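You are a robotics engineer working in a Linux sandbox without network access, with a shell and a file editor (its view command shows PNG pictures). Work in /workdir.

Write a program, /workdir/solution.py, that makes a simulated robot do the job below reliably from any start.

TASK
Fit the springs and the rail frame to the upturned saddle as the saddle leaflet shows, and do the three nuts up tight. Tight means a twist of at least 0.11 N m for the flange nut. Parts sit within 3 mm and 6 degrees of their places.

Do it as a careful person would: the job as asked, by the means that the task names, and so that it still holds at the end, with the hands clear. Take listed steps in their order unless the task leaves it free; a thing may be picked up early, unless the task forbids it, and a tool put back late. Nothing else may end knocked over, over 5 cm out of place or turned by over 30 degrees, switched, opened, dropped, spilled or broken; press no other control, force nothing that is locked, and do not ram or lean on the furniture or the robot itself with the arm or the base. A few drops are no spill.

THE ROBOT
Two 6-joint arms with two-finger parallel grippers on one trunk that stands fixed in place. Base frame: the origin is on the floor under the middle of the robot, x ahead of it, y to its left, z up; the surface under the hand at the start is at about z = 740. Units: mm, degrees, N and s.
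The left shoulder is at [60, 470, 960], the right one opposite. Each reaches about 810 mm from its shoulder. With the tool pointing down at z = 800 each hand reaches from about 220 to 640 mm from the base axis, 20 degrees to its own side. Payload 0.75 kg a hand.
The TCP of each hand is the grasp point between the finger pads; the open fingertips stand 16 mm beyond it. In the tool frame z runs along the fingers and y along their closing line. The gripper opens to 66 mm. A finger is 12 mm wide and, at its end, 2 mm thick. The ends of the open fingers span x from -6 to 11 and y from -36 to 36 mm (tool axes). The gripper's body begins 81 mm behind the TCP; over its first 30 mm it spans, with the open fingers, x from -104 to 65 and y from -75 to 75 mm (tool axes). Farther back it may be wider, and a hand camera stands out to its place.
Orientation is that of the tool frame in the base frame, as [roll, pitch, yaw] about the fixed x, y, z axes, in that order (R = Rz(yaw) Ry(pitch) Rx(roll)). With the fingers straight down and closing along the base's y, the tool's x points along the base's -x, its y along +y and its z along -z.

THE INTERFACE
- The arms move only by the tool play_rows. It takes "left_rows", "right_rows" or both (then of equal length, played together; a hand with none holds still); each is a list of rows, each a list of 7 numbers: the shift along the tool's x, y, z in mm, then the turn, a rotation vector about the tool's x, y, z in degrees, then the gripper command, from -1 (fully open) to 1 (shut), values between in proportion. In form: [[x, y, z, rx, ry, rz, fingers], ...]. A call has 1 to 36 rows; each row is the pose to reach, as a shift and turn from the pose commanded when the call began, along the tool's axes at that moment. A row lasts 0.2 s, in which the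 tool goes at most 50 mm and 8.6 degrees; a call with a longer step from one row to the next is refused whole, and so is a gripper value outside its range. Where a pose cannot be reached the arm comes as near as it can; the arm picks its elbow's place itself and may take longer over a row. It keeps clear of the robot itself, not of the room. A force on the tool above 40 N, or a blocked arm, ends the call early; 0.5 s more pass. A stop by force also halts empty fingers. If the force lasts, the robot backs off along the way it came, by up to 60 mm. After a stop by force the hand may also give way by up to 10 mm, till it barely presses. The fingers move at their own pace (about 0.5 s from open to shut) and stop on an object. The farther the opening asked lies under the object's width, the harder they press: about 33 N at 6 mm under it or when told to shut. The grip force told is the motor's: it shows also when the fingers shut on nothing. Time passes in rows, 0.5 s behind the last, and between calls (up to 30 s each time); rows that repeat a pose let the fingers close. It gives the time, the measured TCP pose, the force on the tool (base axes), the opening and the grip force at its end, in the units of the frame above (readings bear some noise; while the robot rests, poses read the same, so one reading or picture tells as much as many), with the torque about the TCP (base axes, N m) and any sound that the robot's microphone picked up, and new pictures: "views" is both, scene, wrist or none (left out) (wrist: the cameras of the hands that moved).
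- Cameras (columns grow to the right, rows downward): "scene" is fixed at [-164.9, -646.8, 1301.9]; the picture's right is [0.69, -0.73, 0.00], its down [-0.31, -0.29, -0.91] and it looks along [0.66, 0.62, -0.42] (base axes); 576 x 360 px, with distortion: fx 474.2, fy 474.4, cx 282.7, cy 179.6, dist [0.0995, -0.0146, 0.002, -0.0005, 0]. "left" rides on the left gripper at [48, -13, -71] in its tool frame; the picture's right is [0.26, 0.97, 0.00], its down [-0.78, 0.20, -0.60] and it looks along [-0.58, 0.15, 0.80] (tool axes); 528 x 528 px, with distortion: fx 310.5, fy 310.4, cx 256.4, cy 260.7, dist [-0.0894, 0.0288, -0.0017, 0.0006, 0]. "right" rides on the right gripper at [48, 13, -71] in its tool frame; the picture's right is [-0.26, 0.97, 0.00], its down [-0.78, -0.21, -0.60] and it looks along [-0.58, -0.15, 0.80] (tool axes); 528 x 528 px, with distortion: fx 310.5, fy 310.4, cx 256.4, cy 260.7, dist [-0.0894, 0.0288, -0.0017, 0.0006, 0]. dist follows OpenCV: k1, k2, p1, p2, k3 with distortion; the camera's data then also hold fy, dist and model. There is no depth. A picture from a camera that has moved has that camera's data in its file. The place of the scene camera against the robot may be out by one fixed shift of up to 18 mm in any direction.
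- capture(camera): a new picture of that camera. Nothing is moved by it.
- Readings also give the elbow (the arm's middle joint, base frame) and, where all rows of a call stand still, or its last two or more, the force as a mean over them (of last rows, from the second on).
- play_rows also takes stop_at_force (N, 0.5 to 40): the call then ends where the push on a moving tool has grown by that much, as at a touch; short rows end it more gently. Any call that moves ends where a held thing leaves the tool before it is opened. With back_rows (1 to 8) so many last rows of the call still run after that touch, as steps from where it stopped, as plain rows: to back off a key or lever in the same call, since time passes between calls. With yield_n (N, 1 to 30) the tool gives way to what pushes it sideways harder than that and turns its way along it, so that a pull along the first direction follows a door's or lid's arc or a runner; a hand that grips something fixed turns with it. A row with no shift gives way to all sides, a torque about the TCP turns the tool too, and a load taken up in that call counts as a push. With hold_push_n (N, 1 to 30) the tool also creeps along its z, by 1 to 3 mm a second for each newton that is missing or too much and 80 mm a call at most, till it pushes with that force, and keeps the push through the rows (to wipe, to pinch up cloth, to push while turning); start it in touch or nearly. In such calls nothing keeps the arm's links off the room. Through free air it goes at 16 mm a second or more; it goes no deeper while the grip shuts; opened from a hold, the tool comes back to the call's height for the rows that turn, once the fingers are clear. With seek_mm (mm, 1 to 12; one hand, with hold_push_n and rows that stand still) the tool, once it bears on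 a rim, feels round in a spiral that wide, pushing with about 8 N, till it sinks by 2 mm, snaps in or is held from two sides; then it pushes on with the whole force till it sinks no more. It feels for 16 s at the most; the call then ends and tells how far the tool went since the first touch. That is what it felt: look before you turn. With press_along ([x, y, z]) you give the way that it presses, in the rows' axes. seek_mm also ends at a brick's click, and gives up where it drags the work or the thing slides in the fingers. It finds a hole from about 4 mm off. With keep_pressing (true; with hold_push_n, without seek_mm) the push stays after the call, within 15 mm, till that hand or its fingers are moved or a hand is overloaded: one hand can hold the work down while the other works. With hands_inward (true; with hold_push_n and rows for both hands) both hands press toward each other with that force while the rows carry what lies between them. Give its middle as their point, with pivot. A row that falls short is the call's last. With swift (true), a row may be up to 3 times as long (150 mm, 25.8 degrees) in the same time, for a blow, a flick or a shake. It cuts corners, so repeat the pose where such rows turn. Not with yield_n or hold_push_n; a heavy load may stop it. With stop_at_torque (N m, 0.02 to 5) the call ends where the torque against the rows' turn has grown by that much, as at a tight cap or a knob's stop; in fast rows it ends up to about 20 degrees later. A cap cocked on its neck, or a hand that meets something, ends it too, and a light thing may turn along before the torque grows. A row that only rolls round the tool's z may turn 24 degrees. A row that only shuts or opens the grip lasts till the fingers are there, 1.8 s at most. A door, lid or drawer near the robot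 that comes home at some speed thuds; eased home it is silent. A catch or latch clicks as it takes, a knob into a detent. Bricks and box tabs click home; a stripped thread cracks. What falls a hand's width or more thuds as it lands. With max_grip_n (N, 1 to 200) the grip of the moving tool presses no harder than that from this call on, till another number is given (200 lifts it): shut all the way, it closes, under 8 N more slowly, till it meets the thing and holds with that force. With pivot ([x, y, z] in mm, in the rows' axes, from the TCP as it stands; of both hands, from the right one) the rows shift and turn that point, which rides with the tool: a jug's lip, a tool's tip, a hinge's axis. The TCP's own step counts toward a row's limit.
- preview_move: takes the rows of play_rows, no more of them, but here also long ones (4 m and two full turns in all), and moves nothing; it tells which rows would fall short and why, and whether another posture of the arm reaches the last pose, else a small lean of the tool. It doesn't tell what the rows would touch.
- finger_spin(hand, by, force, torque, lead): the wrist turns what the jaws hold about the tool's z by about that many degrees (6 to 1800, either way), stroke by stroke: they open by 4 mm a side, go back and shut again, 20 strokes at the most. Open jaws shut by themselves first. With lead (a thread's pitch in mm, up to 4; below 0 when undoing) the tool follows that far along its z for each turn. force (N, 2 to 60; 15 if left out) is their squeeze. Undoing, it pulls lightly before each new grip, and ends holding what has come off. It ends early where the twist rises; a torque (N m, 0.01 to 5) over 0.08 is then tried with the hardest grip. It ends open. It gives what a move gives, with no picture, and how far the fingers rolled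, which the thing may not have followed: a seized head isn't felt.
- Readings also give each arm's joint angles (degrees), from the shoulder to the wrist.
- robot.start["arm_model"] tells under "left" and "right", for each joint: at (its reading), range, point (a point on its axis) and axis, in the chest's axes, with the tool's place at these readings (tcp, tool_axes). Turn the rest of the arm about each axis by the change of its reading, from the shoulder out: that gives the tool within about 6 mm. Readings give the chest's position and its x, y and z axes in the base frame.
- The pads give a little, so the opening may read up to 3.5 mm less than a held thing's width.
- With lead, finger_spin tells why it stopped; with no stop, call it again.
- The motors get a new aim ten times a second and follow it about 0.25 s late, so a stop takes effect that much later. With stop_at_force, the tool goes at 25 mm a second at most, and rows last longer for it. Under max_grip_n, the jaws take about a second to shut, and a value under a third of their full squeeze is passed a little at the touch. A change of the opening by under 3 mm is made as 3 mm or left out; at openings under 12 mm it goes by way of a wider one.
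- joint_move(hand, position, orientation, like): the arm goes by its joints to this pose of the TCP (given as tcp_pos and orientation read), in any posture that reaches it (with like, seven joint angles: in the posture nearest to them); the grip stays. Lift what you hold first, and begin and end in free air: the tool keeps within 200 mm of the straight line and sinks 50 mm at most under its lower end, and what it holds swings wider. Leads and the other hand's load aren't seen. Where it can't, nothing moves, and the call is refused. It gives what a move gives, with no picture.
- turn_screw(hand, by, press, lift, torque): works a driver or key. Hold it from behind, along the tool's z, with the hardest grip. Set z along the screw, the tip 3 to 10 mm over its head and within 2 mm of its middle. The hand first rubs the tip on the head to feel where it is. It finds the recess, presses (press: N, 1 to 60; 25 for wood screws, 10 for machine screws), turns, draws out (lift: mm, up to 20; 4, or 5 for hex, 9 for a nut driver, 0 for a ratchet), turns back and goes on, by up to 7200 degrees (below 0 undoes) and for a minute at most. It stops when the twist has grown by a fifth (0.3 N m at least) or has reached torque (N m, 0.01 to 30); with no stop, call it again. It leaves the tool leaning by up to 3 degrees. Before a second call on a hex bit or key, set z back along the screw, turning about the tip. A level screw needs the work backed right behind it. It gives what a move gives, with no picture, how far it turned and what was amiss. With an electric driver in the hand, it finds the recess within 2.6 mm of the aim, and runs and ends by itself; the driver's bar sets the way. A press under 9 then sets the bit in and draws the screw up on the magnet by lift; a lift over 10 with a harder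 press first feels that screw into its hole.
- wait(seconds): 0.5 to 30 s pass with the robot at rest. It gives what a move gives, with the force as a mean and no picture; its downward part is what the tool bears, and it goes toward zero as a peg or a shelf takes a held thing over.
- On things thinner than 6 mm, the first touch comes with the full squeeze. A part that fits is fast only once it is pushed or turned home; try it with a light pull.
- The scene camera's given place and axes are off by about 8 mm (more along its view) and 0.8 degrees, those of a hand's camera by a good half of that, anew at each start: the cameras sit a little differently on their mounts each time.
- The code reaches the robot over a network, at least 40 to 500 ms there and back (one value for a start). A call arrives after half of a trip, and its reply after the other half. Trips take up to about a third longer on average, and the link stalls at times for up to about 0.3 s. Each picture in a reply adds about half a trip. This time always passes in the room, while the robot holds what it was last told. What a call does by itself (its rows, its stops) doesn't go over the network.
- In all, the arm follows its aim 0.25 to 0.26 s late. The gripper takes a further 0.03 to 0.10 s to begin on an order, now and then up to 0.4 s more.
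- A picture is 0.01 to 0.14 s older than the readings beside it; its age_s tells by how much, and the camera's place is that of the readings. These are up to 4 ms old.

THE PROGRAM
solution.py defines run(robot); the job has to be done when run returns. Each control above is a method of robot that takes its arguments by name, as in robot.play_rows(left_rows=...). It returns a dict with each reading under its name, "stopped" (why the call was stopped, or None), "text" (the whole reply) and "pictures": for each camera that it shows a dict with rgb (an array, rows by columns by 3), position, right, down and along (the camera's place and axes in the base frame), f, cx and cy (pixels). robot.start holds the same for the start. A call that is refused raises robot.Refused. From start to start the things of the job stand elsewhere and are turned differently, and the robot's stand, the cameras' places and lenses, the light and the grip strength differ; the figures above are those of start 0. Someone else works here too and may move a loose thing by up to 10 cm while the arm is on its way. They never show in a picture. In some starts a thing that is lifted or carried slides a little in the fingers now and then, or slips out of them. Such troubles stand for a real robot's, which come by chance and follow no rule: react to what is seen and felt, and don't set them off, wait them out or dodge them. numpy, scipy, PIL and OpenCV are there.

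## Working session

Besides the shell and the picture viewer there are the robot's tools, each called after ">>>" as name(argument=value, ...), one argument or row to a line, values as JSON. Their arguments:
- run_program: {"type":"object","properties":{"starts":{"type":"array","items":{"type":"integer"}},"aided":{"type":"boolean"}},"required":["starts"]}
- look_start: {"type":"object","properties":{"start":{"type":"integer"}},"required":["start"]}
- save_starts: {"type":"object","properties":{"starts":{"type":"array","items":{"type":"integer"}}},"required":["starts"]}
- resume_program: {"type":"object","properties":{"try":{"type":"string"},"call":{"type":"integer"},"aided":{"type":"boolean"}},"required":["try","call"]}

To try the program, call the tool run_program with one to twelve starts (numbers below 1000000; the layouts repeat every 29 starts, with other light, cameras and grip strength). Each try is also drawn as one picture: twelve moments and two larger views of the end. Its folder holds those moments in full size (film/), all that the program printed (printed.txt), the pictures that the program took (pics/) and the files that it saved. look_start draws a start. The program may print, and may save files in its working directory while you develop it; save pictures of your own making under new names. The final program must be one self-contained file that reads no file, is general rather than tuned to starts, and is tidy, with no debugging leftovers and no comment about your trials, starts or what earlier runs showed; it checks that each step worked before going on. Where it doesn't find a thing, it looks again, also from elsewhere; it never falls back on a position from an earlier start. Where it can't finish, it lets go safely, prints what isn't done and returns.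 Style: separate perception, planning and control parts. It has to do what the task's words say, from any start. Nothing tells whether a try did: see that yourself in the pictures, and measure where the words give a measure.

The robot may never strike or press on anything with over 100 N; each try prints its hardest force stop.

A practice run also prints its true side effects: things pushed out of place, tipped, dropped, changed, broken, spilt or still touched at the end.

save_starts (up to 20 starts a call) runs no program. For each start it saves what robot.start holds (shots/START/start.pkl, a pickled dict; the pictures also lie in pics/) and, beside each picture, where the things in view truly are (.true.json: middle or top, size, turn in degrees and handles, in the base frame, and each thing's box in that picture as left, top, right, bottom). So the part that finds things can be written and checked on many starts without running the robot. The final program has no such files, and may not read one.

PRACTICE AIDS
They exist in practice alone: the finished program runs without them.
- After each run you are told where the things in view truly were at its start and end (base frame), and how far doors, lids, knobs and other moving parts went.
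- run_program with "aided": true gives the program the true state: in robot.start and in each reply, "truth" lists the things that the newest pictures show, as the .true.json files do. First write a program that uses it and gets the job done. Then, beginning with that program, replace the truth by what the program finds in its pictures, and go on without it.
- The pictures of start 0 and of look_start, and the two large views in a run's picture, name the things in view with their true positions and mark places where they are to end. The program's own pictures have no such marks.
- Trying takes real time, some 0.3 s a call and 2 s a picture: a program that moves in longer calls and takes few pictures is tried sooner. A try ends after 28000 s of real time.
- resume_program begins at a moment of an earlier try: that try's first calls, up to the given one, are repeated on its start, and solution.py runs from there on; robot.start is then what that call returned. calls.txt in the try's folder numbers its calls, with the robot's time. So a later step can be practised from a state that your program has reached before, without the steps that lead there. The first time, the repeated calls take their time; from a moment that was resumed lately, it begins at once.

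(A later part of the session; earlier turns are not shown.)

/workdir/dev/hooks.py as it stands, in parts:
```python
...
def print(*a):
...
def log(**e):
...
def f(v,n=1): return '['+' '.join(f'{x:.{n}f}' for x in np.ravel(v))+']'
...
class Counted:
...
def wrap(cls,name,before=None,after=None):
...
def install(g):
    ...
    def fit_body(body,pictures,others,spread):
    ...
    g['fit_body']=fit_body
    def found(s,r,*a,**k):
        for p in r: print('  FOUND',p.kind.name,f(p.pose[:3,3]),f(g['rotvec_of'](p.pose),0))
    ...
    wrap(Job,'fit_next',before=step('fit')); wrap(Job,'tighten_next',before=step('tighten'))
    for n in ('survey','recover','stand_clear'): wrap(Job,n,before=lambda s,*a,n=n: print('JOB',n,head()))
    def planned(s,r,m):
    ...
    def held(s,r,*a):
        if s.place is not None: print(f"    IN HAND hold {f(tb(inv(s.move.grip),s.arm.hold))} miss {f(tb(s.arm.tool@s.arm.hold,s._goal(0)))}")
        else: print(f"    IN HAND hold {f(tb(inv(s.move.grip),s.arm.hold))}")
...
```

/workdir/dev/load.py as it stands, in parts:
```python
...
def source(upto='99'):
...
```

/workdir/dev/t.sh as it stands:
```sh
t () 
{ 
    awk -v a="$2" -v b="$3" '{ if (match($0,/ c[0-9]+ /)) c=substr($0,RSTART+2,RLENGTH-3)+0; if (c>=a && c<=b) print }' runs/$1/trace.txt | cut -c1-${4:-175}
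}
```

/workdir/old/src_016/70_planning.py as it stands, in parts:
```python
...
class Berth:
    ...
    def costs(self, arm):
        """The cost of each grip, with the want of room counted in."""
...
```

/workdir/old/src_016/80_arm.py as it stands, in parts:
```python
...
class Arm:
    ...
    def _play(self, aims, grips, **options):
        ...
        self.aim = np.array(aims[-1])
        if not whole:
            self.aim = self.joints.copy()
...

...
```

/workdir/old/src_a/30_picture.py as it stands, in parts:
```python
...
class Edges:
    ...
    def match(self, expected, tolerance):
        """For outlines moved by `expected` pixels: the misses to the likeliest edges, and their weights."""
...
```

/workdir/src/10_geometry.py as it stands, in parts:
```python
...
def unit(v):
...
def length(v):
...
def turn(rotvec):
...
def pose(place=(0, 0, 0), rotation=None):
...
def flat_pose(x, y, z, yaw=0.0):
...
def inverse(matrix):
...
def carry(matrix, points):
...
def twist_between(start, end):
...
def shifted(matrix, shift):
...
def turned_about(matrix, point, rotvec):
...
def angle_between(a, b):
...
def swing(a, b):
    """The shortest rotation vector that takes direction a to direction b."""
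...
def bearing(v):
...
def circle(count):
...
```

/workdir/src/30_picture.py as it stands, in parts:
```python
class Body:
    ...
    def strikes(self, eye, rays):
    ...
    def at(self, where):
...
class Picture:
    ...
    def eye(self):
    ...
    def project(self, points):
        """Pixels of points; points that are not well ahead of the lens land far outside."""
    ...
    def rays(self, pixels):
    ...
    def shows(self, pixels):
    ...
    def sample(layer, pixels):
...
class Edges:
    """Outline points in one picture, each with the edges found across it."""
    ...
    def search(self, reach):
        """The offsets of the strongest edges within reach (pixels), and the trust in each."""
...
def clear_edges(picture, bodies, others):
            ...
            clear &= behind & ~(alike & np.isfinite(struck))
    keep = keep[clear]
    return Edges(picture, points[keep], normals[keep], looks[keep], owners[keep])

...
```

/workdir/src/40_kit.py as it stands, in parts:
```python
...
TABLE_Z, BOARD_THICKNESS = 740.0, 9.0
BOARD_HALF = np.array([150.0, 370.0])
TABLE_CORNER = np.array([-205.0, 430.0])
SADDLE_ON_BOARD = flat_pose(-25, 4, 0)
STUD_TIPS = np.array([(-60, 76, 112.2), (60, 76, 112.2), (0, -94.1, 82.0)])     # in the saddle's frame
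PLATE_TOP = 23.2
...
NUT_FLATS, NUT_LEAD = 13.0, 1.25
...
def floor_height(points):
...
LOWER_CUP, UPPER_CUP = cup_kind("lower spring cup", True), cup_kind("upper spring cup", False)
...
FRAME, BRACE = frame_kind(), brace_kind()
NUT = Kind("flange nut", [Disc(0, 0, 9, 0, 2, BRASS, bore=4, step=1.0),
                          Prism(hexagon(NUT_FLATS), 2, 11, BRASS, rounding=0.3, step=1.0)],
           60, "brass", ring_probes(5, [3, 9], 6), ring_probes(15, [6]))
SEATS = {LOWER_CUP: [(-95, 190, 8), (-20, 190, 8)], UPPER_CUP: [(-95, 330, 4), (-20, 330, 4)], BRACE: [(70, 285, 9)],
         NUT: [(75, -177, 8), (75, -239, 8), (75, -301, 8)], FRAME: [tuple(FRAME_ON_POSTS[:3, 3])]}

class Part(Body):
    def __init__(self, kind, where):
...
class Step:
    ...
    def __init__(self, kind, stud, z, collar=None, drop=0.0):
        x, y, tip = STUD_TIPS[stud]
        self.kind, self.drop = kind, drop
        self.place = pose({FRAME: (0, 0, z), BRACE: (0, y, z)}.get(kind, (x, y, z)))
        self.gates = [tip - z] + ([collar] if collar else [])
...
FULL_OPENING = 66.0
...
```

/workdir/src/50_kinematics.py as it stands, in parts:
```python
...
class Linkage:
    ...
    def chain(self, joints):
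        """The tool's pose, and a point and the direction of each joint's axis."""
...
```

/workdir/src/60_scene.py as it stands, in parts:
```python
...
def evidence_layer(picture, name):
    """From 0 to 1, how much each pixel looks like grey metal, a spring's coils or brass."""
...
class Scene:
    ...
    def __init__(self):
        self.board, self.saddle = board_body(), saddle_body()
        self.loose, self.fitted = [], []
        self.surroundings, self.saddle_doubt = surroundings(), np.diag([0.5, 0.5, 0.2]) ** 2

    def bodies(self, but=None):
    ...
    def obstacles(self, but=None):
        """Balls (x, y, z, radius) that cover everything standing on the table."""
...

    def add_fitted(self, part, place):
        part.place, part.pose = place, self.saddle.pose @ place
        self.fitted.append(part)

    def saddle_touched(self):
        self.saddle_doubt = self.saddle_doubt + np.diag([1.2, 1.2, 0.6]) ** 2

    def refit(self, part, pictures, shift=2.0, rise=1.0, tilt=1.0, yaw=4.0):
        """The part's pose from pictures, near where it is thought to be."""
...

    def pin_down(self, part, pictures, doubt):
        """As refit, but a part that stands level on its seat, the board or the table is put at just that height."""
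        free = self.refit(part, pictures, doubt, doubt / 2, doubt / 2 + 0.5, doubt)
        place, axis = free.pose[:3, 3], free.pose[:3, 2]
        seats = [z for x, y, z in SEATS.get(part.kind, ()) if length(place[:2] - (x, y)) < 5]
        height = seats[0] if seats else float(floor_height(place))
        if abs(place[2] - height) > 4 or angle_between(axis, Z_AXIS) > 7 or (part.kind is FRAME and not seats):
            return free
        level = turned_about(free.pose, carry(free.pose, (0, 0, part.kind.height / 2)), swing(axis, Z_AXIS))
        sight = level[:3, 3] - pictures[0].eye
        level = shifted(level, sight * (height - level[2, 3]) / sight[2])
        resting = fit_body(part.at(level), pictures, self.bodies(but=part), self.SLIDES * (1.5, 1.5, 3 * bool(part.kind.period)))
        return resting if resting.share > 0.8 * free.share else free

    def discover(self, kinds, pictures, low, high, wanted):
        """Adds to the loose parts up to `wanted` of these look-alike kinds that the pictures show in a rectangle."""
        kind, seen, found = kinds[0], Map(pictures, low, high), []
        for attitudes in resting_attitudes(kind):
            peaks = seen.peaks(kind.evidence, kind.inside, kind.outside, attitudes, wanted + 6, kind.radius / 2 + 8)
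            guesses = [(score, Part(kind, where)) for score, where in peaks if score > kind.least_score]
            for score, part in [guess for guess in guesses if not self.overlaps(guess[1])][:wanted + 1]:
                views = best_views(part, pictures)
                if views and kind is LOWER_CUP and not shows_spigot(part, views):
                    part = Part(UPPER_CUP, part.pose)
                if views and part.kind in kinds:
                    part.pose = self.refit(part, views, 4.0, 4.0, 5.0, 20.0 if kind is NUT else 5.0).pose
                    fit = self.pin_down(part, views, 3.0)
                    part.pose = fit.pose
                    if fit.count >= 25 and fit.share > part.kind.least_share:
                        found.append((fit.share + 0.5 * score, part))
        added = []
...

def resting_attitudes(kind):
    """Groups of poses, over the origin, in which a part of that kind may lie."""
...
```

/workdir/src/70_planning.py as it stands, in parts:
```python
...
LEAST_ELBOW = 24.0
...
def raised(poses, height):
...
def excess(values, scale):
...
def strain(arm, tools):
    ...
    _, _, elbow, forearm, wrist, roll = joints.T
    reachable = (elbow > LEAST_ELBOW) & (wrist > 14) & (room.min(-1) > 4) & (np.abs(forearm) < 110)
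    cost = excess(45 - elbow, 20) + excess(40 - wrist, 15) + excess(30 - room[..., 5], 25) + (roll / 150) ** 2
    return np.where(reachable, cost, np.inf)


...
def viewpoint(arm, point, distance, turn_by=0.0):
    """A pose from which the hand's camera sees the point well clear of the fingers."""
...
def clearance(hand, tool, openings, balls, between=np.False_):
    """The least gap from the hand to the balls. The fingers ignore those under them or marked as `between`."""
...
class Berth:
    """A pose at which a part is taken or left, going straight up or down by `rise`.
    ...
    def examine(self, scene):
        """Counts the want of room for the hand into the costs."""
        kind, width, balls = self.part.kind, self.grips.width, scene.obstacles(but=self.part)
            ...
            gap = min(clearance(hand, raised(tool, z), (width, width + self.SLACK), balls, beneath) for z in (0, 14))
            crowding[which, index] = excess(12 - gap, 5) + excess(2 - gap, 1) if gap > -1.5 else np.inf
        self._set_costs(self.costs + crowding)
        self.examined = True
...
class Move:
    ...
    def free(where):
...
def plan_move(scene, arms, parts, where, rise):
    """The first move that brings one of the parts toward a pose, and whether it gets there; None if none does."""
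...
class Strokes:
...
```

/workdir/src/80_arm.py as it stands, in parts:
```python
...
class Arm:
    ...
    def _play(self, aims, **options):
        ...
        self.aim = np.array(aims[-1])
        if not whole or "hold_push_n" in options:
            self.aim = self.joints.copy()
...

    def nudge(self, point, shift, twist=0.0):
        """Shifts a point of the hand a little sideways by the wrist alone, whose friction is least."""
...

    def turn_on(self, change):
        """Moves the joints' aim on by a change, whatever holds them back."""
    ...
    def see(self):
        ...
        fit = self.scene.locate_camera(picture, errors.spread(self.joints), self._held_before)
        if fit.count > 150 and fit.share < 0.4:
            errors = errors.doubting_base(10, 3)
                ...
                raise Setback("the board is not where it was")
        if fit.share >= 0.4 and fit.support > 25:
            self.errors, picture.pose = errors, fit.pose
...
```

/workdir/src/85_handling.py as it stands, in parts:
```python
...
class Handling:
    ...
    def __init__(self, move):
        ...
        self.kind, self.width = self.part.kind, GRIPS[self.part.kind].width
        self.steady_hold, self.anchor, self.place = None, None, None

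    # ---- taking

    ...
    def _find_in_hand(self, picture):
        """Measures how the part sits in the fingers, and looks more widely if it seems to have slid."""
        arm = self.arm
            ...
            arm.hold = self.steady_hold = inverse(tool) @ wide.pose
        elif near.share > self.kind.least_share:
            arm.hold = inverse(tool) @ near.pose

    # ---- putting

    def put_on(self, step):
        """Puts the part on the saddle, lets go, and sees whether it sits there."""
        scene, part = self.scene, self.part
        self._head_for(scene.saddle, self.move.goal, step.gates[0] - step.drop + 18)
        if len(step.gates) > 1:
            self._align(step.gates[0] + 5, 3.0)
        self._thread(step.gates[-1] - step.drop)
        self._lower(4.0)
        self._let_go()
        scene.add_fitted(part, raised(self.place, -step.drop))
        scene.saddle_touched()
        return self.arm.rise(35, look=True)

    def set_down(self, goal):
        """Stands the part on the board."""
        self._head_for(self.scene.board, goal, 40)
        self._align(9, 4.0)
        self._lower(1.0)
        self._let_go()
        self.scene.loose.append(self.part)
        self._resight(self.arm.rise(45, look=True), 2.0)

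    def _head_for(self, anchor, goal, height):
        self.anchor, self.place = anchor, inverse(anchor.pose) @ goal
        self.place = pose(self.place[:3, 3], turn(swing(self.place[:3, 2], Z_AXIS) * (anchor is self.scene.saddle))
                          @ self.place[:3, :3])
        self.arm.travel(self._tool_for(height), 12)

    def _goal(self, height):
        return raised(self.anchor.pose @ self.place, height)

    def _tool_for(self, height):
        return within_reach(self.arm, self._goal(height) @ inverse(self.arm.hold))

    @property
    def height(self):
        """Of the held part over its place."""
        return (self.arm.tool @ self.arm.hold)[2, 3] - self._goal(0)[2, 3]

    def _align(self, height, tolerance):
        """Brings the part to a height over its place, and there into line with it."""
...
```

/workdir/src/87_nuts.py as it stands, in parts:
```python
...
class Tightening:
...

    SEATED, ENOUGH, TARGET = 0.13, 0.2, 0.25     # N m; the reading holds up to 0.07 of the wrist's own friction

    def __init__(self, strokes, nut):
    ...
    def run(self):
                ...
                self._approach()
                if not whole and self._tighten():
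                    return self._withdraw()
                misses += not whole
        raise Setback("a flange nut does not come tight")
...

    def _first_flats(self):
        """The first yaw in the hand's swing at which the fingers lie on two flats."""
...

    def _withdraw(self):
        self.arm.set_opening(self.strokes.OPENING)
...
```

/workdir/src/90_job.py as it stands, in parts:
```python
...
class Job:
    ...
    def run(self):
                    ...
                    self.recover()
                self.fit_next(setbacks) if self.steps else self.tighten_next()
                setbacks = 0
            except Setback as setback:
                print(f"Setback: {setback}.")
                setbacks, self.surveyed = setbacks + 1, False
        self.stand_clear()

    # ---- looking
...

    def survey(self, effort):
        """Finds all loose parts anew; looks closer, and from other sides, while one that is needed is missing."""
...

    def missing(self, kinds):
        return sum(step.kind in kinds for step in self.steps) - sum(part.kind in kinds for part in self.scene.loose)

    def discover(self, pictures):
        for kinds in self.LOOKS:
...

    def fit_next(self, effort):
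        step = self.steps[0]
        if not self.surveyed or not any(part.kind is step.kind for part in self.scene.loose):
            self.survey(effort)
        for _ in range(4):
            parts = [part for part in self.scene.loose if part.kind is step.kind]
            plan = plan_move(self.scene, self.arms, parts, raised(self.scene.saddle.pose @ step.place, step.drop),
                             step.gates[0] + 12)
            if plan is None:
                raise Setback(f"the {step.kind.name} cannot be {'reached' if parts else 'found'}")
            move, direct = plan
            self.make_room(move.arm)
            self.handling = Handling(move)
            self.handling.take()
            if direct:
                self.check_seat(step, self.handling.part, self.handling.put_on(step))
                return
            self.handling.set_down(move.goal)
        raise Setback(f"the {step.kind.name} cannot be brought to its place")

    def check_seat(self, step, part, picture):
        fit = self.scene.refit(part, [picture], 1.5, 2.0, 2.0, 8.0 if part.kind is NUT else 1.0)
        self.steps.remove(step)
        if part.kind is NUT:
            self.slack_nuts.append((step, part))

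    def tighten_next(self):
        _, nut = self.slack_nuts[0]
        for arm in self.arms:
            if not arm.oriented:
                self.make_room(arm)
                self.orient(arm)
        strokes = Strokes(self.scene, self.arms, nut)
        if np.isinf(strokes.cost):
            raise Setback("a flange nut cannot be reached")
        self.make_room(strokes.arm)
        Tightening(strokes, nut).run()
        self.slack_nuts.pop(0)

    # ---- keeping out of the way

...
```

```bash
cd /workdir; python3 - <<'E'
import re,glob,numpy as np
R={}
for d in sorted(glob.glob('runs/020*')):
    L=open(d+'/trace.txt').read().split('\n'); phase=''
    for i,l in enumerate(L):
        if l.startswith('PLAN'): kind=re.match(r'PLAN (.*) (left|right) cost',l).group(1); phase='take'
        if '_thread' in l: phase='thread'
        if '_lower' in l: phase='lower'
        if 'IN HAND' in l:
            sh=[float(re.search(r'share (\S+)',x).group(1)) for x in L[i-2:i]]; n=int(re.search(r' n (\d+)',L[i-2]).group(1))
            R.setdefault((kind,phase),[]).append((max(sh),n))
for k in sorted(R): a=np.array(R[k]); print(k,len(a),np.sort(a[:,0])[:6],np.median(a[:,0]),'n',a[:,1].min(),np.median(a[:,1]))
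E
source dev/t.sh; t 020_start3 35 41 170 | grep -v see#; t 020_start1 21 25 170 | grep -v see#
```

```text
('cross brace', 'lower') 3 [0.82 0.85 0.86] 0.85 n 41.0 46.0
('cross brace', 'take') 4 [0.84 0.87 0.88 0.94] 0.875 n 46.0 50.0
('cross brace', 'thread') 32 [0.09 0.4  0.41 0.41 0.41 0.41] 0.605 n 20.0 44.5
('flange nut', 'lower') 3 [0.89 0.97 0.98] 0.97 n 27.0 27.0
('flange nut', 'take') 16 [0.68 0.72 0.83 0.84 0.84 0.84] 0.875 n 25.0 29.0
('flange nut', 'thread') 42 [0.75 0.79 0.79 0.79 0.8  0.8 ] 0.9299999999999999 n 25.0 31.0
('large spring', 'take') 23 [0.5  0.51 0.52 0.52 0.55 0.56] 0.63 n 83.0 110.0
('large spring', 'thread') 27 [0.47 0.5  0.52 0.52 0.54 0.54] 0.57 n 75.0 98.0
('lower spring cup', 'lower') 13 [0.26 0.26 0.32 0.33 0.33 0.34] 0.44 n 80.0 88.0
('lower spring cup', 'take') 12 [0.57 0.63 0.66 0.66 0.66 0.67] 0.67 n 93.0 105.0
('lower spring cup', 'thread') 43 [0.18 0.45 0.45 0.47 0.51 0.54] 0.64 n 89.0 106.0
('nose spring', 'lower') 4 [0.63 0.7  0.71 0.75] 0.705 n 50.0 51.0
('nose spring', 'take') 17 [0.59 0.6  0.6  0.6  0.6  0.61] 0.69 n 50.0 56.0
('nose spring', 'thread') 14 [0.53 0.54 0.58 0.59 0.61 0.62] 0.645 n 46.0 60.0
('rail frame', 'lower') 4 [0.54 0.56 0.64 0.67] 0.6000000000000001 n 152.0 240.5
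('rail frame', 'take') 4 [0.71 0.71 0.73 0.74] 0.72 n 156.0 246.0
('rail frame', 'thread') 15 [0.55 0.56 0.58 0.59 0.59 0.6 ] 0.63 n 152.0 249.0
('upper spring cup', 'lower') 10 [0.57 0.57 0.59 0.61 0.63 0.65] 0.64 n 62.0 68.5
('upper spring cup', 'take') 10 [0.58 0.62 0.63 0.64 0.67 0.77] 0.72 n 77.0 79.5
('upper spring cup', 'thread') 37 [0.58 0.64 0.66 0.67 0.68 0.68] 0.7 n 51.0 81.0
  l c35 t121 rt186 tip [-80.4 74.9 109.0] err [2.8 -3.6 8.8 -0.8 -0.8 -0.1] q [-44 -50 74 -4 63 -16] F [5 -6 9] tw -0.02 op 40.8
    fit(_find_in_hand) #35 share 0.57 n 95 d [0.3 0.0 0.0 0.8 1.3 -0.0] at [-81.1 75.5 112.1] tilt [0.6 -0.1]
    fit(_find_in_hand) #35 share 0.57 n 95 d [0.3 0.0 0.0 0.8 1.3 -0.1] at [-81.1 75.5 112.1] tilt [0.6 -0.1]
    IN HAND hold [0.8 0.3 0.6 0.1 1.2 0.3] miss [-2.7 3.5 -84.1 -0.1 -0.6 0.1]
  l c36 t123 rt189 tip [-79.2 73.3 114.5] err [1.3 -1.5 -1.7 0.0 -0.0 0.1] q [-44 -50 73 -4 64 -16] F [2 -1 -2] tw 0.02 op 40.8
  _align (np.float64(88.7), 1.0)
  l c37 t125 rt191 tip [-83.6 78.0 112.8] err [-0.4 -0.3 -1.1 -0.0 0.1 -0.1] q [-44 -52 75 -3 63 -16] F [-0 -0 -2] tw 0.01 op 40.8
    fit(_find_in_hand) #37 share 0.54 n 95 d [0.3 0.0 0.1 0.4 0.7 -0.0] at [-84.1 78.8 115.5] tilt [0.2 -0.0]
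    fit(_find_in_hand) #37 share 0.54 n 95 d [0.3 0.0 0.1 0.4 0.7 -0.1] at [-84.1 78.9 115.5] tilt [0.2 -0.1]
    IN HAND hold [0.8 0.3 0.6 0.1 1.3 0.3] miss [0.1 0.2 -87.5 -0.0 -0.2 0.1]
  l c38 t128 rt198 tip [-80.5 75.2 108.9] err [2.6 -3.0 8.7 -0.7 -0.5 -0.2] q [-44 -51 76 -3 61 -16] F [2 -2 9] tw -0.05 op 40.8
    fit(_find_in_hand) #38 share 0.57 n 95 d [0.3 -0.0 0.0 0.7 1.2 -0.0] at [-81.3 76.1 112.2] tilt [0.1 0.4]
    fit(_find_in_hand) #38 share 0.57 n 95 d [0.3 -0.0 0.0 0.7 1.2 -0.1] at [-81.3 76.1 112.2] tilt [0.1 0.3]
    IN HAND hold [0.8 0.3 0.6 0.1 2.0 0.3] miss [-2.4 3.0 -84.2 0.4 -0.1 0.2]
   c39 TEXT {'hold_push_n': 4, 'seek_mm': 3, 'press_along': [0.049719717826807903, 0.08513675997799994, 0.9951279725541188], 'views': 'wrist'} stopped in row 3 (left hand
    fit(_find_in_hand) #39 share 0.10 n 94 d [0.7 -0.5 0.3 0.5 0.7 0.0] at [-77.3 70.8 103.8] tilt [-1.0 1.5]
    fit(_find_in_hand) #39 share 0.18 n 95 d [3.6 -2.3 0.7 2.8 4.2 -0.0] at [-74.4 69.1 104.2] tilt [2.4 -0.8]
    IN HAND hold [0.8 0.3 0.6 0.1 2.0 0.3] miss [-6.3 7.8 -75.6 1.5 0.8 -0.3]
  _lower (4.0,)
  l c40 t149 rt254 tip [-80.5 73.1 33.3] err [2.6 -5.0 8.2 -0.8 -0.8 -0.1] q [-44 -44 80 -3 49 -17] F [4 -4 7] tw -0.05 op 39.6
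    fit(_find_in_hand) #40 share 0.22 n 80 d [1.5 -1.0 1.6 -0.4 -0.6 0.0] at [-79.8 73.3 37.8] tilt [-2.3 1.7]
    fit(_find_in_hand) #40 share 0.26 n 82 d [2.9 -1.5 1.7 3.6 5.4 -0.3] at [-78.4 72.7 38.0] tilt [3.7 -2.3]
    IN HAND hold [0.8 0.3 0.6 0.1 2.0 0.3] miss [-3.6 5.6 -8.3 0.7 0.8 0.1]
  l c41 t152 rt261 tip [-80.9 72.5 31.7] err [2.7 -6.4 10.7 -1.1 -1.0 -0.4] q [-44 -44 80 -3 48 -17] F [-1 -0 9] tw -0.06 op 39.6
    fit(_find_in_hand) #41 share 0.15 n 82 d [0.0 -0.2 0.3 -0.4 -0.9 0.0] at [-81.7 73.2 34.7] tilt [-2.8 2.1]
    fit(_find_in_hand) #41 share 0.26 n 80 d [3.9 -2.3 1.5 1.3 0.8 -0.1] at [-77.8 71.1 35.9] tilt [-1.1 0.3]
    IN HAND hold [0.8 0.3 0.6 0.1 2.0 0.3] miss [-3.2 6.5 -6.5 1.1 1.0 0.4]
  _let_go ()
  r c21 t77 rt134 tip [33.6 79.3 116.5] err [-0.8 -0.4 -0.5 -0.1 -0.1 0.0] q [46 -29 37 -6 60 18] F [-7 -8 -2] tw 0.02 op 40.8
    fit(_find_in_hand) #21 share 0.69 n 111 d [0.6 0.3 -0.1 0.4 -0.4 0.0] at [34.7 80.0 116.1] tilt [-0.4 -0.2]
    fit(_find_in_hand) #21 share 0.69 n 111 d [1.0 0.5 -0.4 0.7 -0.8 -0.2] at [35.1 80.2 115.8] tilt [-0.8 -0.5]
    IN HAND hold [-0.1 -0.1 1.8 -0.1 -0.7 -0.0] miss [0.2 -0.1 -88.1 -0.2 0.4 -0.2]
  r c22 t80 rt140 tip [34.5 79.2 105.3] err [0.3 -0.3 1.6 -0.1 0.0 -0.1] q [46 -28 37 -6 59 19] F [-10 -10 -3] tw 0.02 op 40.8
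    fit(_find_in_hand) #22 share 0.72 n 112 d [0.6 0.2 0.0 0.3 -1.2 -0.0] at [35.5 79.1 104.9] tilt [-0.8 0.0]
    fit(_find_in_hand) #22 share 0.72 n 112 d [0.9 0.3 -0.2 0.4 -1.4 0.3] at [35.8 79.2 104.7] tilt [-1.0 -0.1]
    IN HAND hold [-0.1 -0.2 1.7 0.2 -1.5 -0.2] miss [-0.7 -0.1 -76.9 0.0 0.8 0.2]
  _lower (4.0,)
  r c23 t84 rt149 tip [39.5 81.6 36.3] err [5.1 2.5 7.8 1.0 -1.2 0.1] q [46 -22 40 -6 50 20] F [15 14 -1] tw 0.05 op 35.6
SAY c23 t84 rt149 Setback: the lower spring cup is not held rightly.
JOB recover c23 t84 rt149
  set_opening 49.6 c24 t86 rt152 -> 49.6 gf 0.1
  r c25 t89 rt154 tip [39.8 82.8 130.3] err [0.3 0.4 -4.5 -0.2 0.2 0.0] q [46 -28 33 -5 63 17] F [1 0 -2] tw -0.04 op 49.6
STEP fit lower spring cup on the far stud c25 t89 rt154
JOB survey c25 t89 rt154
```

```bash
cd /workdir; cp -r src old/src_020; python3 - <<'E'
import re
def sub(f,a,b,n=1):
    s=open('src/'+f).read(); assert s.count(a)>=1,(f,a); assert n!=1 or s.count(a)==1,(f,a,s.count(a)); open('src/'+f,'w').write(s.replace(a,b))
def between(f,a,b,new):
    s=open('src/'+f).read(); i=s.index(a); j=s.index(b,i) if b else len(s); open('src/'+f,'w').write(s[:i]+new+s[j:])

# ---- picture: edges against the room
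sub('30_picture.py','''    keep = keep[clear]
    return Edges(''','''    against_room = (rays[:, 2] > -0.25) & (looks[keep] < COIL)      # the room may be of any colour
    looks[keep[against_room]] = CREASE
    keep = keep[clear]
    return Edges(''')

# ---- kit
sub('40_kit.py','''TABLE_CORNER = np.array([-205.0, 430.0])
''','''TABLE_CORNER = np.array([-205.0, 430.0])
STAND_FRONT, STAND_TOP = 175.0, 825.0       # of the robot's own stand, in the base frame
''')
sub('40_kit.py','''class Part(Body):''','''def support_height(kind, point):
    """The height at which a part of that kind rests there: on its seat, the board or the table."""
    seats = [z for x, y, z in SEATS.get(kind, ()) if length(point[:2] - (x, y)) < 5]
    return seats[0] if seats else float(floor_height(point))


class Part(Body):''')
sub('40_kit.py','''        self.kind, self.drop = kind, drop
''','''        self.kind, self.drop, self.tried = kind, drop, False
''')

# ---- scene
between('60_scene.py','    def pin_down','    def discover','''    def pin_down(self, part, pictures, doubt):
        """As refit, but a part that rests squarely on its seat, the board or the table is put at just that height."""
        kind, on_side = part.kind, part.lying and not part.sharp
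        best = free = self.refit(part, pictures, doubt, doubt / 2, doubt / 2 + 0.5, doubt)
        middle, axis = carry(free.pose, kind.height / 2 * Z_AXIS), free.pose[:3, 2]
        tilt = swing(axis, axis * (1, 1, 0) if on_side else Z_AXIS)
        sight, best_share = middle - pictures[0].eye, 0.0
        for height in {z for _, _, z in SEATS.get(kind, ())} | (set() if kind is FRAME else {0.0, -BOARD_THICKNESS}):
            rise = height + (kind.radius if on_side else kind.height / 2) - middle[2]
            shift = sight * rise / sight[2]
            if abs(rise) < 13 and length(tilt) < 17 and support_height(kind, middle + shift) == height:
                square = part.at(shifted(turned_about(free.pose, middle, tilt), shift))
                spread = self.SLIDES * (1.5, 1.5, 3.0 if kind.period or on_side else 0.0)
                fit = fit_body(square, pictures, self.bodies(but=part), spread)
                if fit.share > max(best_share, free.share * (0.8 if abs(rise) < 4 and length(tilt) < 7 else 0.92)):
                    best, best_share = fit, fit.share
        return best

    def find_on_saddle(self, part, picture):
        """The pose of a part near where it ought to be on the saddle; None if the picture does not show it there."""
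        kind = part.kind
        if kind is LOWER_CUP:
            return part.pose if shows_rings(part, picture, self.saddle) else None
        fit = self.refit(part, [picture], 1.5, 3.0, 3.0, 20.0 if kind is NUT else 1.0)
        pixels = picture.project(carry(fit.pose, kind.inside))
        pixels = pixels[picture.shows(pixels)]
        filling = picture.sample(evidence_layer(picture, kind.evidence), pixels[None]).mean() if len(pixels) > 4 else 0.0
        return fit.pose if (fit.share + filling) / 2 > 1.2 * kind.least_share else None

''')
sub('60_scene.py','''def resting_attitudes(kind):''','''def shows_rings(cup, picture, saddle):
    """Whether the faint rims of a lower cup stand out on the plate, which is of the same iron."""
    contrasts = []
    for radius, z in ((21.0, 3.0), (12.8, 9.0)):
        spokes = carry(cup.pose, circle(48)[:, None] * (radius + np.linspace(-3.75, 3.75, 31))[:, None] + z * Z_AXIS)
        pixels, sights = picture.project(spokes), spokes[:, 15] - picture.eye
        hidden = [struck < np.linalg.norm(sights, axis=1) - 12 for _, struck in saddle.strikes(picture.eye, unit(sights))]
        clear = picture.shows(pixels).all(1) & ~np.any(hidden, 0)
        values = np.log(picture.sample(picture.bright, pixels))
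        slopes = np.abs(cv2.blur(values[:, 2:] - values[:, :-2], (1, 3)))[clear]
        contrasts.append(np.median(slopes[:, 10:19].max(1) / (np.median(slopes, 1) + 0.002)) if clear.sum() > 10 else 0.0)
    return np.mean(contrasts) > max(1.7, 330 / length(picture.eye - cup.pose[:3, 3]))


def sits(where, place):
    """Whether a part is at its place, as far as a picture can tell."""
    miss = twist_between(where, place)
    return length(miss[:2]) < 3.5 and abs(miss[2]) < 3.5 and angle_between(where[:3, 2], place[:3, 2]) < 6


def resting_attitudes(kind):''')
sub('60_scene.py','''        self.loose, self.fitted = [], []
''','''        self.loose, self.fitted = [], []
        self.shunned = []       # pairs of an arm and a pose of its tool at which a move has failed
''')
sub('60_scene.py','''    def add_fitted(self, part, place):
        part.place, part.pose = place, self.saddle.pose @ place
''','''    def add_fitted(self, part, place):
        """A nut keeps the yaw that it was seen to have."""
        yaw = bearing((inverse(self.saddle.pose) @ part.pose)[:3, 0]) if part.kind is NUT else 0.0
        part.place = place @ flat_pose(0, 0, 0, yaw)
        part.pose = self.saddle.pose @ part.place
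''')

# ---- planning
sub('70_planning.py','''    reachable = (elbow > LEAST_ELBOW) & (wrist > 14) & (room.min(-1) > 4) & (np.abs(forearm) < 110)
    cost = excess(45 - elbow, 20) + excess(40 - wrist, 15) + excess(30 - room[..., 5], 25) + (roll / 150) ** 2
    return np.where(reachable, cost, np.inf)
''','''    on_base = inverse(arm.errors.base) @ tools
    corners = on_base[..., :3, :3] @ arm.hand.corners.T + on_base[..., :3, 3:]
    off_stand = np.maximum(corners[..., 0, :] - STAND_FRONT, corners[..., 2, :] - STAND_TOP).min(-1)
    reachable = (elbow > LEAST_ELBOW) & (wrist > 14) & (room.min(-1) > 4) & (np.abs(forearm) < 110) & (off_stand > 10)
    cost = excess(45 - elbow, 20) + excess(40 - wrist, 15) + excess(30 - room[..., 5], 25) + (roll / 150) ** 2
    return np.where(reachable, cost + excess(28 - off_stand, 10), np.inf)
''')
sub('70_planning.py','''        """Counts the want of room for the hand into the costs."""''','''        """Counts the want of room for the hand, and failures of like grips, into the costs."""''')
sub('70_planning.py','''            crowding[which, index] = excess(12 - gap, 5) + excess(2 - gap, 1) if gap > -1.5 else np.inf
''','''            failures = sum(arm is self.arms[which] and length(twist_between(tool, failed) / (40, 40, 40, 22, 22, 22)) < 1
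                           for arm, failed in scene.shunned)
            crowding[which, index] = excess(12 - gap, 5) + excess(2 - gap, 1) + 2 * failures if gap > -1.5 else np.inf
''')

# ---- arm
between('80_arm.py','    def nudge','    def turn_on','''    def _joint_slopes(self, point):
        """For each joint, how far a point of the hand shifts per degree, and the joint's axis."""
        _, points, axes = self.linkage.chain(self.joints + self.errors.offset)
        points, axes = carry(self.errors.base, points), axes @ self.errors.base[:3, :3].T
        return np.radians(np.cross(axes, point - points)), axes

    def _move_joints(self, change, **options):
        return self._proceed([self.joints, self.joints + change], {"look": True, "learn": False, **options})

    def nudge(self, point, shift, twist=0.0):
        """Shifts a point of the hand a little sideways by the wrist alone, whose friction is least."""
        shifts, axes = self._joint_slopes(point)
        change = np.linalg.lstsq(np.c_[shifts[3:, :2], axes[3:, 2]].T, np.r_[shift[:2], twist], rcond=None)[0]
        return self._move_joints(np.r_[0, 0, 0, np.clip(change, -3, 3)])

    def dip_way(self, point):
        """Where a point of the hand goes for each mm of a dip."""
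        shift = self._joint_slopes(point)[0][1]
        return shift / -shift[2]

    def dip(self, point, depth):
        """Lowers a point of the hand by the shoulder alone, so that it keeps to one arc however the joint sticks."""
        return self._move_joints(np.eye(6)[1] * depth / -self._joint_slopes(point)[0][1, 2], step=3)

''')
sub('80_arm.py','''        if not whole or "hold_push_n" in options:''','''        if not whole:''')
sub('80_arm.py','''        if fit.count > 150 and fit.share < 0.4:''','''        if fit.count > 150 and fit.share < 0.36:''')
sub('80_arm.py','''        if fit.share >= 0.4 and fit.support > 25:''','''        if fit.share >= 0.36 and fit.support > 25:''')

# ---- handling
sub('85_handling.py','''        self.steady_hold, self.anchor, self.place = None, None, None
''','''        self.steady_hold, self.anchor, self.place = None, None, None
        self.aimed = move.source.where @ move.grip      # the tool's pose at the berth in hand
''')
sub('85_handling.py','''        """Measures how the part sits in the fingers, and looks more widely if it seems to have slid."""''',
'''        """Measures how the part sits in the fingers, also if it has slid. Tells whether it was seen there."""''')
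sub('85_handling.py','''        elif near.share > self.kind.least_share:
            arm.hold = inverse(tool) @ near.pose
''','''        elif near.share > 0.8 * self.kind.least_share:
            arm.hold = inverse(tool) @ near.pose
        return max(near.share, wide.share) > 0.7 * self.kind.least_share
''')
between('85_handling.py','    def put_on',None,'''    def put_on(self, step):
        """Puts the part on the saddle and lets go. Gives a picture of the place."""
        self._head_for(self.scene.saddle, self.move.goal, step.gates[0] - step.drop + 18)
        step.tried = True
        if len(step.gates) > 1:
            self._align(step.gates[0] + 5, 3.0)
        self._thread(step.gates[-1] - step.drop)
        self._lower(4.0)
        self._let_go()
        self.scene.saddle_touched()
        return self.arm.rise(35, look=True)

    def set_down(self, goal):
        """Stands the part on the board."""
        self._head_for(self.scene.board, goal, 40)
        self._align(9, 4.0)
        self._lower(1.0)
        self._let_go()
        self.scene.loose.append(self.part)
        self._resight(self.arm.rise(45, look=True), 2.0)

    def _head_for(self, anchor, goal, height):
        self.anchor, self.place = anchor, inverse(anchor.pose) @ goal
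        self.place = pose(self.place[:3, 3], turn(swing(self.place[:3, 2], Z_AXIS) * (anchor is self.scene.saddle))
                          @ self.place[:3, :3])
        self.aimed = goal @ self.move.grip
        self.arm.travel(self._tool_for(height * Z_AXIS), 12)

    def _goal(self, shift):
        return shifted(self.anchor.pose @ self.place, shift)

    def _tool_for(self, shift):
        return within_reach(self.arm, self._goal(shift) @ inverse(self.arm.hold))

    @property
    def _where(self):
        return self.arm.tool @ self.arm.hold

    @property
    def _offset(self):
        """Of the held part from its place."""
        return self._where[:3, 3] - self._goal(0)[:3, 3]

    def _align(self, height, tolerance, line=lambda height: height * Z_AXIS):
        """Brings the part to about a height over its place, and there onto a line that leads to it."""
        arm = self.arm
        picture = arm.go(self._tool_for(line(height)), step=10, look=True)
        for _ in range(5):
            self._find_in_hand(picture)
            miss = twist_between(self._where, self._goal(line(self._offset[2])))
            twist = miss[5] if self.kind.period > 60 else 0.0
            posed = -2.5 < self._offset[2] - height < 4 and length(miss[3:5]) < 3
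            if posed and length(np.r_[miss[:2], twist]) < tolerance:
                break
            if posed and length(miss[:2]) < 4:
                picture = arm.nudge(self._where[:3, 3], miss[:3], twist)
            else:
                picture = arm.go(self._tool_for(line(height)), step=10, look=True)

    def _thread(self, gate):
        """Gets the part over what it meets at the height `gate`, trying round about if it does not go."""
        arm = self.arm
        for aside in np.r_[[np.zeros(3)], 1.1 * circle(6)[[0, 2, 4, 1, 3, 5]]]:
            way = arm.dip_way(self._goal(gate * Z_AXIS)[:3, 3])
            self._align(gate + 4.5, 0.7, lambda height: aside + (gate - 1) * Z_AXIS + (gate - 1 - height) * way)
            seen = self._dip(self._offset[2] - gate + 9)
            if seen and -3.5 <= self._offset[2] - gate < -1.2:
                seen = self._dip(8)
            if seen and self._offset[2] < gate - 3.5 and length(self._offset[:2]) < 4.5:
                return
            arm.rise(gate + 8 - self._offset[2])
        raise Setback(f"the {self.kind.name} does not go onto its stud")

    def _dip(self, depth):
        self.scene.saddle_touched()
        return self._find_in_hand(self.arm.dip(self._where[:3, 3], depth))

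    def _lower(self, slack):
        """Lowers the part to its place, pushing a little more if it stops short."""
        for push in (0, 4):
            if self._offset[2] > slack * (0.5 if push == 0 else 1):
                self.scene.saddle_touched()
                self._find_in_hand(self.arm.go(self._tool_for(-push * Z_AXIS), step=6, learn=False, look=True))

    def _let_go(self):
        arm = self.arm
        self.part.pose = self._where
        arm.follow([arm.joints, arm.joints], learn=False)
        arm.set_opening(self.width + Berth.SLACK)
        arm.held = None
''')

# ---- nuts
sub('87_nuts.py','''    SEATED, ENOUGH, TARGET = 0.13, 0.2, 0.25     # N m; the reading holds up to 0.07 of the wrist's own friction
''','''    SEATED, FIRM, TIGHT = 0.13, 0.18, 0.25      # N m; a reading holds up to 0.1 of the wrist's own friction
''')
sub('87_nuts.py','''                if not whole and self._tighten():
                    return self._withdraw()
''','''                if not whole and self._tighten():
                    return self._check_height(self._withdraw(look=True))
''')
sub('87_nuts.py','''    def _first_flats(self):''','''    def _check_height(self, picture):
        where = self.scene.find_on_saddle(self.nut, picture)
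        self._move_nut(0 if where is None else where[2, 3] - self.nut.pose[2, 3], 0)
        if self._height > 3.5:
            raise Setback("a flange nut is stuck above its seat")

    def _first_flats(self):''')
between('87_nuts.py','    def _withdraw',None,'''    def _withdraw(self, look=False):
        self.arm.set_opening(self.strokes.OPENING)
        return self.arm.rise(22, look)

    def _tighten(self):
        """Turns on by small steps, till the twist is high or the nut prises the fingers open. Tells whether it came to that."""
        arm, twists, openings = self.arm, [0.0], []
        arm.set_opening(0)
        self.scene.saddle_touched()
        while len(twists) < 20 and self.yaw > self.strokes.last - 6 and arm.opening > NUT_FLATS - 1.5:
            arm.turn_on(arm.joints_for(self._tool(self.yaw - 3)) - arm.joints_for(self._tool(self.yaw)))
            self.yaw -= 3
            twists.append(arm.twist)
            openings.append(arm.opening)
            steady = np.mean(twists[-2:])
            if steady > self.TIGHT or (steady > self.FIRM and arm.opening > min(openings) + 0.45):
                self._nut_turned(0)
                return True
            if len(twists) > 7 and np.mean(twists[-4:]) < 0.06:
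                break
        self._nut_turned(3 * len(openings))
        self._withdraw()
        self._approach()
        return False


''')

# ---- job
sub('90_job.py','''                self.fit_next(setbacks) if self.steps else self.tighten_next()
                setbacks = 0
            except Setback as setback:
                print(f"Setback: {setback}.")
                setbacks, self.surveyed = setbacks + 1, False
''','''                self.handling = None
                if self.steps:
                    self.fit_next(setbacks)
                else:
                    self.tighten_next(setbacks)
                setbacks = 0
            except (Setback, np.linalg.LinAlgError) as setback:
                print(f"Setback: {setback}.")
                setbacks, self.surveyed = setbacks + 1, False
                if self.handling:
                    self.scene.shunned.append((self.handling.arm, self.handling.aimed))
''')
between('90_job.py','    def survey','    def missing','''    def survey(self, effort, known=()):
        """Finds the loose parts anew; looks closer, and from other sides, while one that is needed is missing."""
        pictures = []
        for arm in self.arms:
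            self.make_room(arm)
            if not arm.oriented:
                self.orient(arm)
                pictures.append(arm.see())
            pictures += self.view(arm, [(x, y, 10) for x, y in self.SIGHTS[arm.side]], 300, 0)
        self.scene.loose = list(known)
        if not self.discover(pictures):
            for arm, sign in zip(self.arms, (1, -1)):
                self.make_room(arm)
                pictures = pictures[-14:] + self.view(arm, [(x, y, 10) for x, y in self.CLOSE_SIGHTS if sign * y > 0],
                                                      230, (30, -30, 0)[effort % 3])
                if self.discover(pictures):
                    break
        self.surveyed = True

    def view(self, arm, points, distance, turn_by):
        tools = [viewpoint(arm, np.array(point, float), distance, turn_by) for point in points]
        balls, arm.grip = self.scene.obstacles(), -1.0
        return [arm.travel(tool, 15, look=True) for tool in tools
                if tool is not None and clearance(arm.hand, tool, (FULL_OPENING,), balls) > 12]

    def inspect(self, part):
        """Looks closely, from several sides, for a part that may be on the saddle. Gives its pose, or None."""
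        where, top = None, carry(part.pose, part.kind.height * Z_AXIS)
        arms = sorted(self.arms, key=lambda arm: length(arm.tip - top))
        for arm, (distance, turn_by) in itertools.product(arms, ((165, 0), (185, 45))):
            self.make_room(arm)
            self.orient(arm)
            for picture in self.view(arm, [top], distance, turn_by):
                seen = self.scene.find_on_saddle(part, picture)
                if seen is not None and sits(seen, part.pose):
                    return seen
                if seen is not None and seen[2, 3] > part.pose[2, 3] - 2:
                    where = seen
        return where

''')
between('90_job.py','    def fit_next','    # ---- keeping out','''    def fit_next(self, effort):
        step, misplaced = self.steps[0], []
        if step.tried and effort:
            part = Part(step.kind, self.scene.saddle.pose @ step.place)
            part.pose = self.inspect(part)
            if self.accept(step, part):
                return
            misplaced = [] if part.pose is None else [part]
        if not self.surveyed or not any(part.kind is step.kind for part in self.scene.loose):
            self.survey(effort, misplaced)
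        part, picture = self.bring(step, misplaced or [part for part in self.scene.loose if part.kind is step.kind])
        part.pose = shifted(part.pose, (self.scene.saddle.pose @ step.place - part.pose)[:3, 3])
        part.pose = self.scene.find_on_saddle(part, picture)
        if not self.accept(step, part):
            raise Setback(f"the {step.name} is not seen in its place")

    def bring(self, step, parts):
        """Puts one of the parts on the saddle, if need be by way of rests on the board. Gives it, and a picture of it."""
        for _ in range(4):
            place = raised(self.scene.saddle.pose @ step.place, step.drop)
            plan = plan_move(self.scene, self.arms, parts, place, step.gates[0] + 12)
            if plan is None:
                raise Setback(f"the {step.kind.name} cannot be {'reached' if parts else 'found'}")
            move, direct = plan
            self.make_room(move.arm)
            self.handling = Handling(move)
            self.handling.take()
            if direct:
                return self.handling.part, self.handling.put_on(step)
            self.handling.set_down(move.goal)
        raise Setback(f"the {step.kind.name} cannot be brought to its place")

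    def accept(self, step, part):
        """Counts the step as done if the part was seen in its place, and tells whether it was."""
        if part.pose is None or not sits(part.pose, self.scene.saddle.pose @ step.place):
            return False
        self.scene.add_fitted(part, step.place)
        self.steps.remove(step)
        if part.kind is NUT:
            self.slack_nuts.append((step, part))
        return True

    def tighten_next(self, effort):
        step, nut = self.slack_nuts[0]
        for arm in self.arms:
            if not arm.oriented:
                self.make_room(arm)
                self.orient(arm)
        if effort and self.inspect(nut) is None:
            self.scene.fitted.remove(nut)
            self.steps.append(self.slack_nuts.pop(0)[0])
            raise Setback(f"the {step.name} is not there any more")
        strokes = Strokes(self.scene, self.arms, nut)
        if np.isinf(strokes.cost):
            raise Setback(f"the {step.name} cannot be reached")
        self.make_room(strokes.arm)
        Tightening(strokes, nut).run()
        self.slack_nuts.pop(0)

''')
sub('90_job.py','''            except Setback as setback:
                print(f"Setback: {setback}.")


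def run''','''            except (Setback, np.linalg.LinAlgError) as setback:
                print(f"Setback: {setback}.")


def run''')
E
sed -i 's/for n in (._align.,._thread.,._lower.,._let_go.): wrap(H,n,before=lambda s,\*a,n=n: print(. .,n,a))/for n in ("_align","_thread","_dip","_lower","_let_go"): wrap(H,n,before=lambda s,*a,n=n: print(" ",n,[round(float(x),1) for x in a[:2]]))/' dev/hooks.py
python3 - <<'E'
s=open('/workdir/dev/hooks.py').read()
s=s.replace('''    def found(s,r,*a,**k):''','''    wrap(g['Scene'],'find_on_saddle',after=lambda s,r,p,q: print('  ON SADDLE',p.kind.name,None if r is None else f(tb(p.pose,r))))
    def found(s,r,*a,**k):''')
s=s.replace("for n in ('survey','recover','stand_clear')","for n in ('survey','inspect','recover','stand_clear')")
s=s.replace("if s.place is not None: print(f\"    IN HAND hold","if s.place is not None: print(f\"    IN HAND {r} hold")
open('/workdir/dev/hooks.py','w').write(s)
E
grep -n "_dip" dev/hooks.py | head -2; cat dev/t_plan.py
```

```text
97:    for n in ("_align","_thread","_dip","_lower","_let_go"): wrap(H,n,before=lambda s,*a,n=n: print(" ",n,[round(float(x),1) for x in a[:2]]))
from off import *
class FakeRobot: pass
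def world(k):
    st=pickle.load(open(f'/workdir/shots/{k}/start.pkl','rb')); R=FakeRobot(); R.start=st
    T={}
    for fn in glob.glob(f'/workdir/shots/{k}/pics/*.true.json'):
        for t in json.load(open(fn))['things']: T[(t['name'],tuple(t['centre']))]=t
    B=[np.array(c) for n,c in T if n=='saddle board'][0]; B[2]=749
    S=Scene(); arms=[Arm(R,s,S) for s in ('left','right')]
    for A in arms: A.errors.base=pose(-B)
    for (n,c),t in T.items():
        c=np.array(c)-B; yaw=t.get('yaw',0)+90; tilt=t.get('tilt',0)
        kind={'spring cup':LOWER_CUP if tilt<90 else UPPER_CUP,'large coil spring':LARGE_SPRING,'small nose spring':NOSE_SPRING,'rail frame':FRAME,'cross brace':BRACE,'flange nut':NUT}.get(n)
        if kind is None: continue
        if kind is FRAME:
            P=flat_pose(0,0,0,yaw)@pose((0,0,0),turn(tilt*X_AXIS)); P[:3,3]=c-carry(P,(0,-10,-1))
        elif kind is BRACE: P=flat_pose(*(c-(0,0,2)),90)
        else:
            P=pose((0,0,0),turn(tilt*Y_AXIS) if kind.evidence=='coil' else None); P[:3,3]=c-carry(P,(0,0,kind.height/2))
        S.loose.append(Part(kind,P))
    return S,arms,B
def pit(T): return angle_between(T[:3,2],-Z_AXIS)
if __name__=='__main__':
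  for k in map(int,sys.argv[1:]):
    S,arms,B=world(k); t0=time.time(); out=[]; worst=0
    for step in leaflet_steps():
        txt=''
        for hop in range(4):
            parts=[p for p in S.loose if p.kind is step.kind]
            if not parts: txt='missing'; break
            t1=time.time()
            plan=plan_move(S,arms,parts,raised(S.saddle.pose@step.place,step.drop),step.gates[0]+12); worst=max(worst,time.time()-t1)
            if plan is None: txt+='---'; p=parts[0]; S.loose.remove(p); S.add_fitted(p,step.place); break
            m,direct=plan; p=m.source.part; w=arms.index(m.arm)
            txt+=f"{m.arm.side[0]}{m.source.taking[w,m.family]+m.target.leaving[w,m.family]:.1f}p{pit(m.goal@m.grip):.0f}"
            if direct: S.loose.remove(p); S.add_fitted(p,step.place); break
            p.pose=m.goal; txt+='>'
        out.append(txt)
    for p in [p for p in S.fitted if p.kind is NUT]:
        t1=time.time(); s=Strokes(S,arms,p); worst=max(worst,time.time()-t1)
        out.append(f'{s.arm.side[0]} p{s.pitch} s{s.first-s.last:.0f}' if np.isfinite(s.cost) else '---')
    print(k,B[:2],' | '.join(out),'%.0fs worst %.1f'%(time.time()-t0,worst),flush=True)
```

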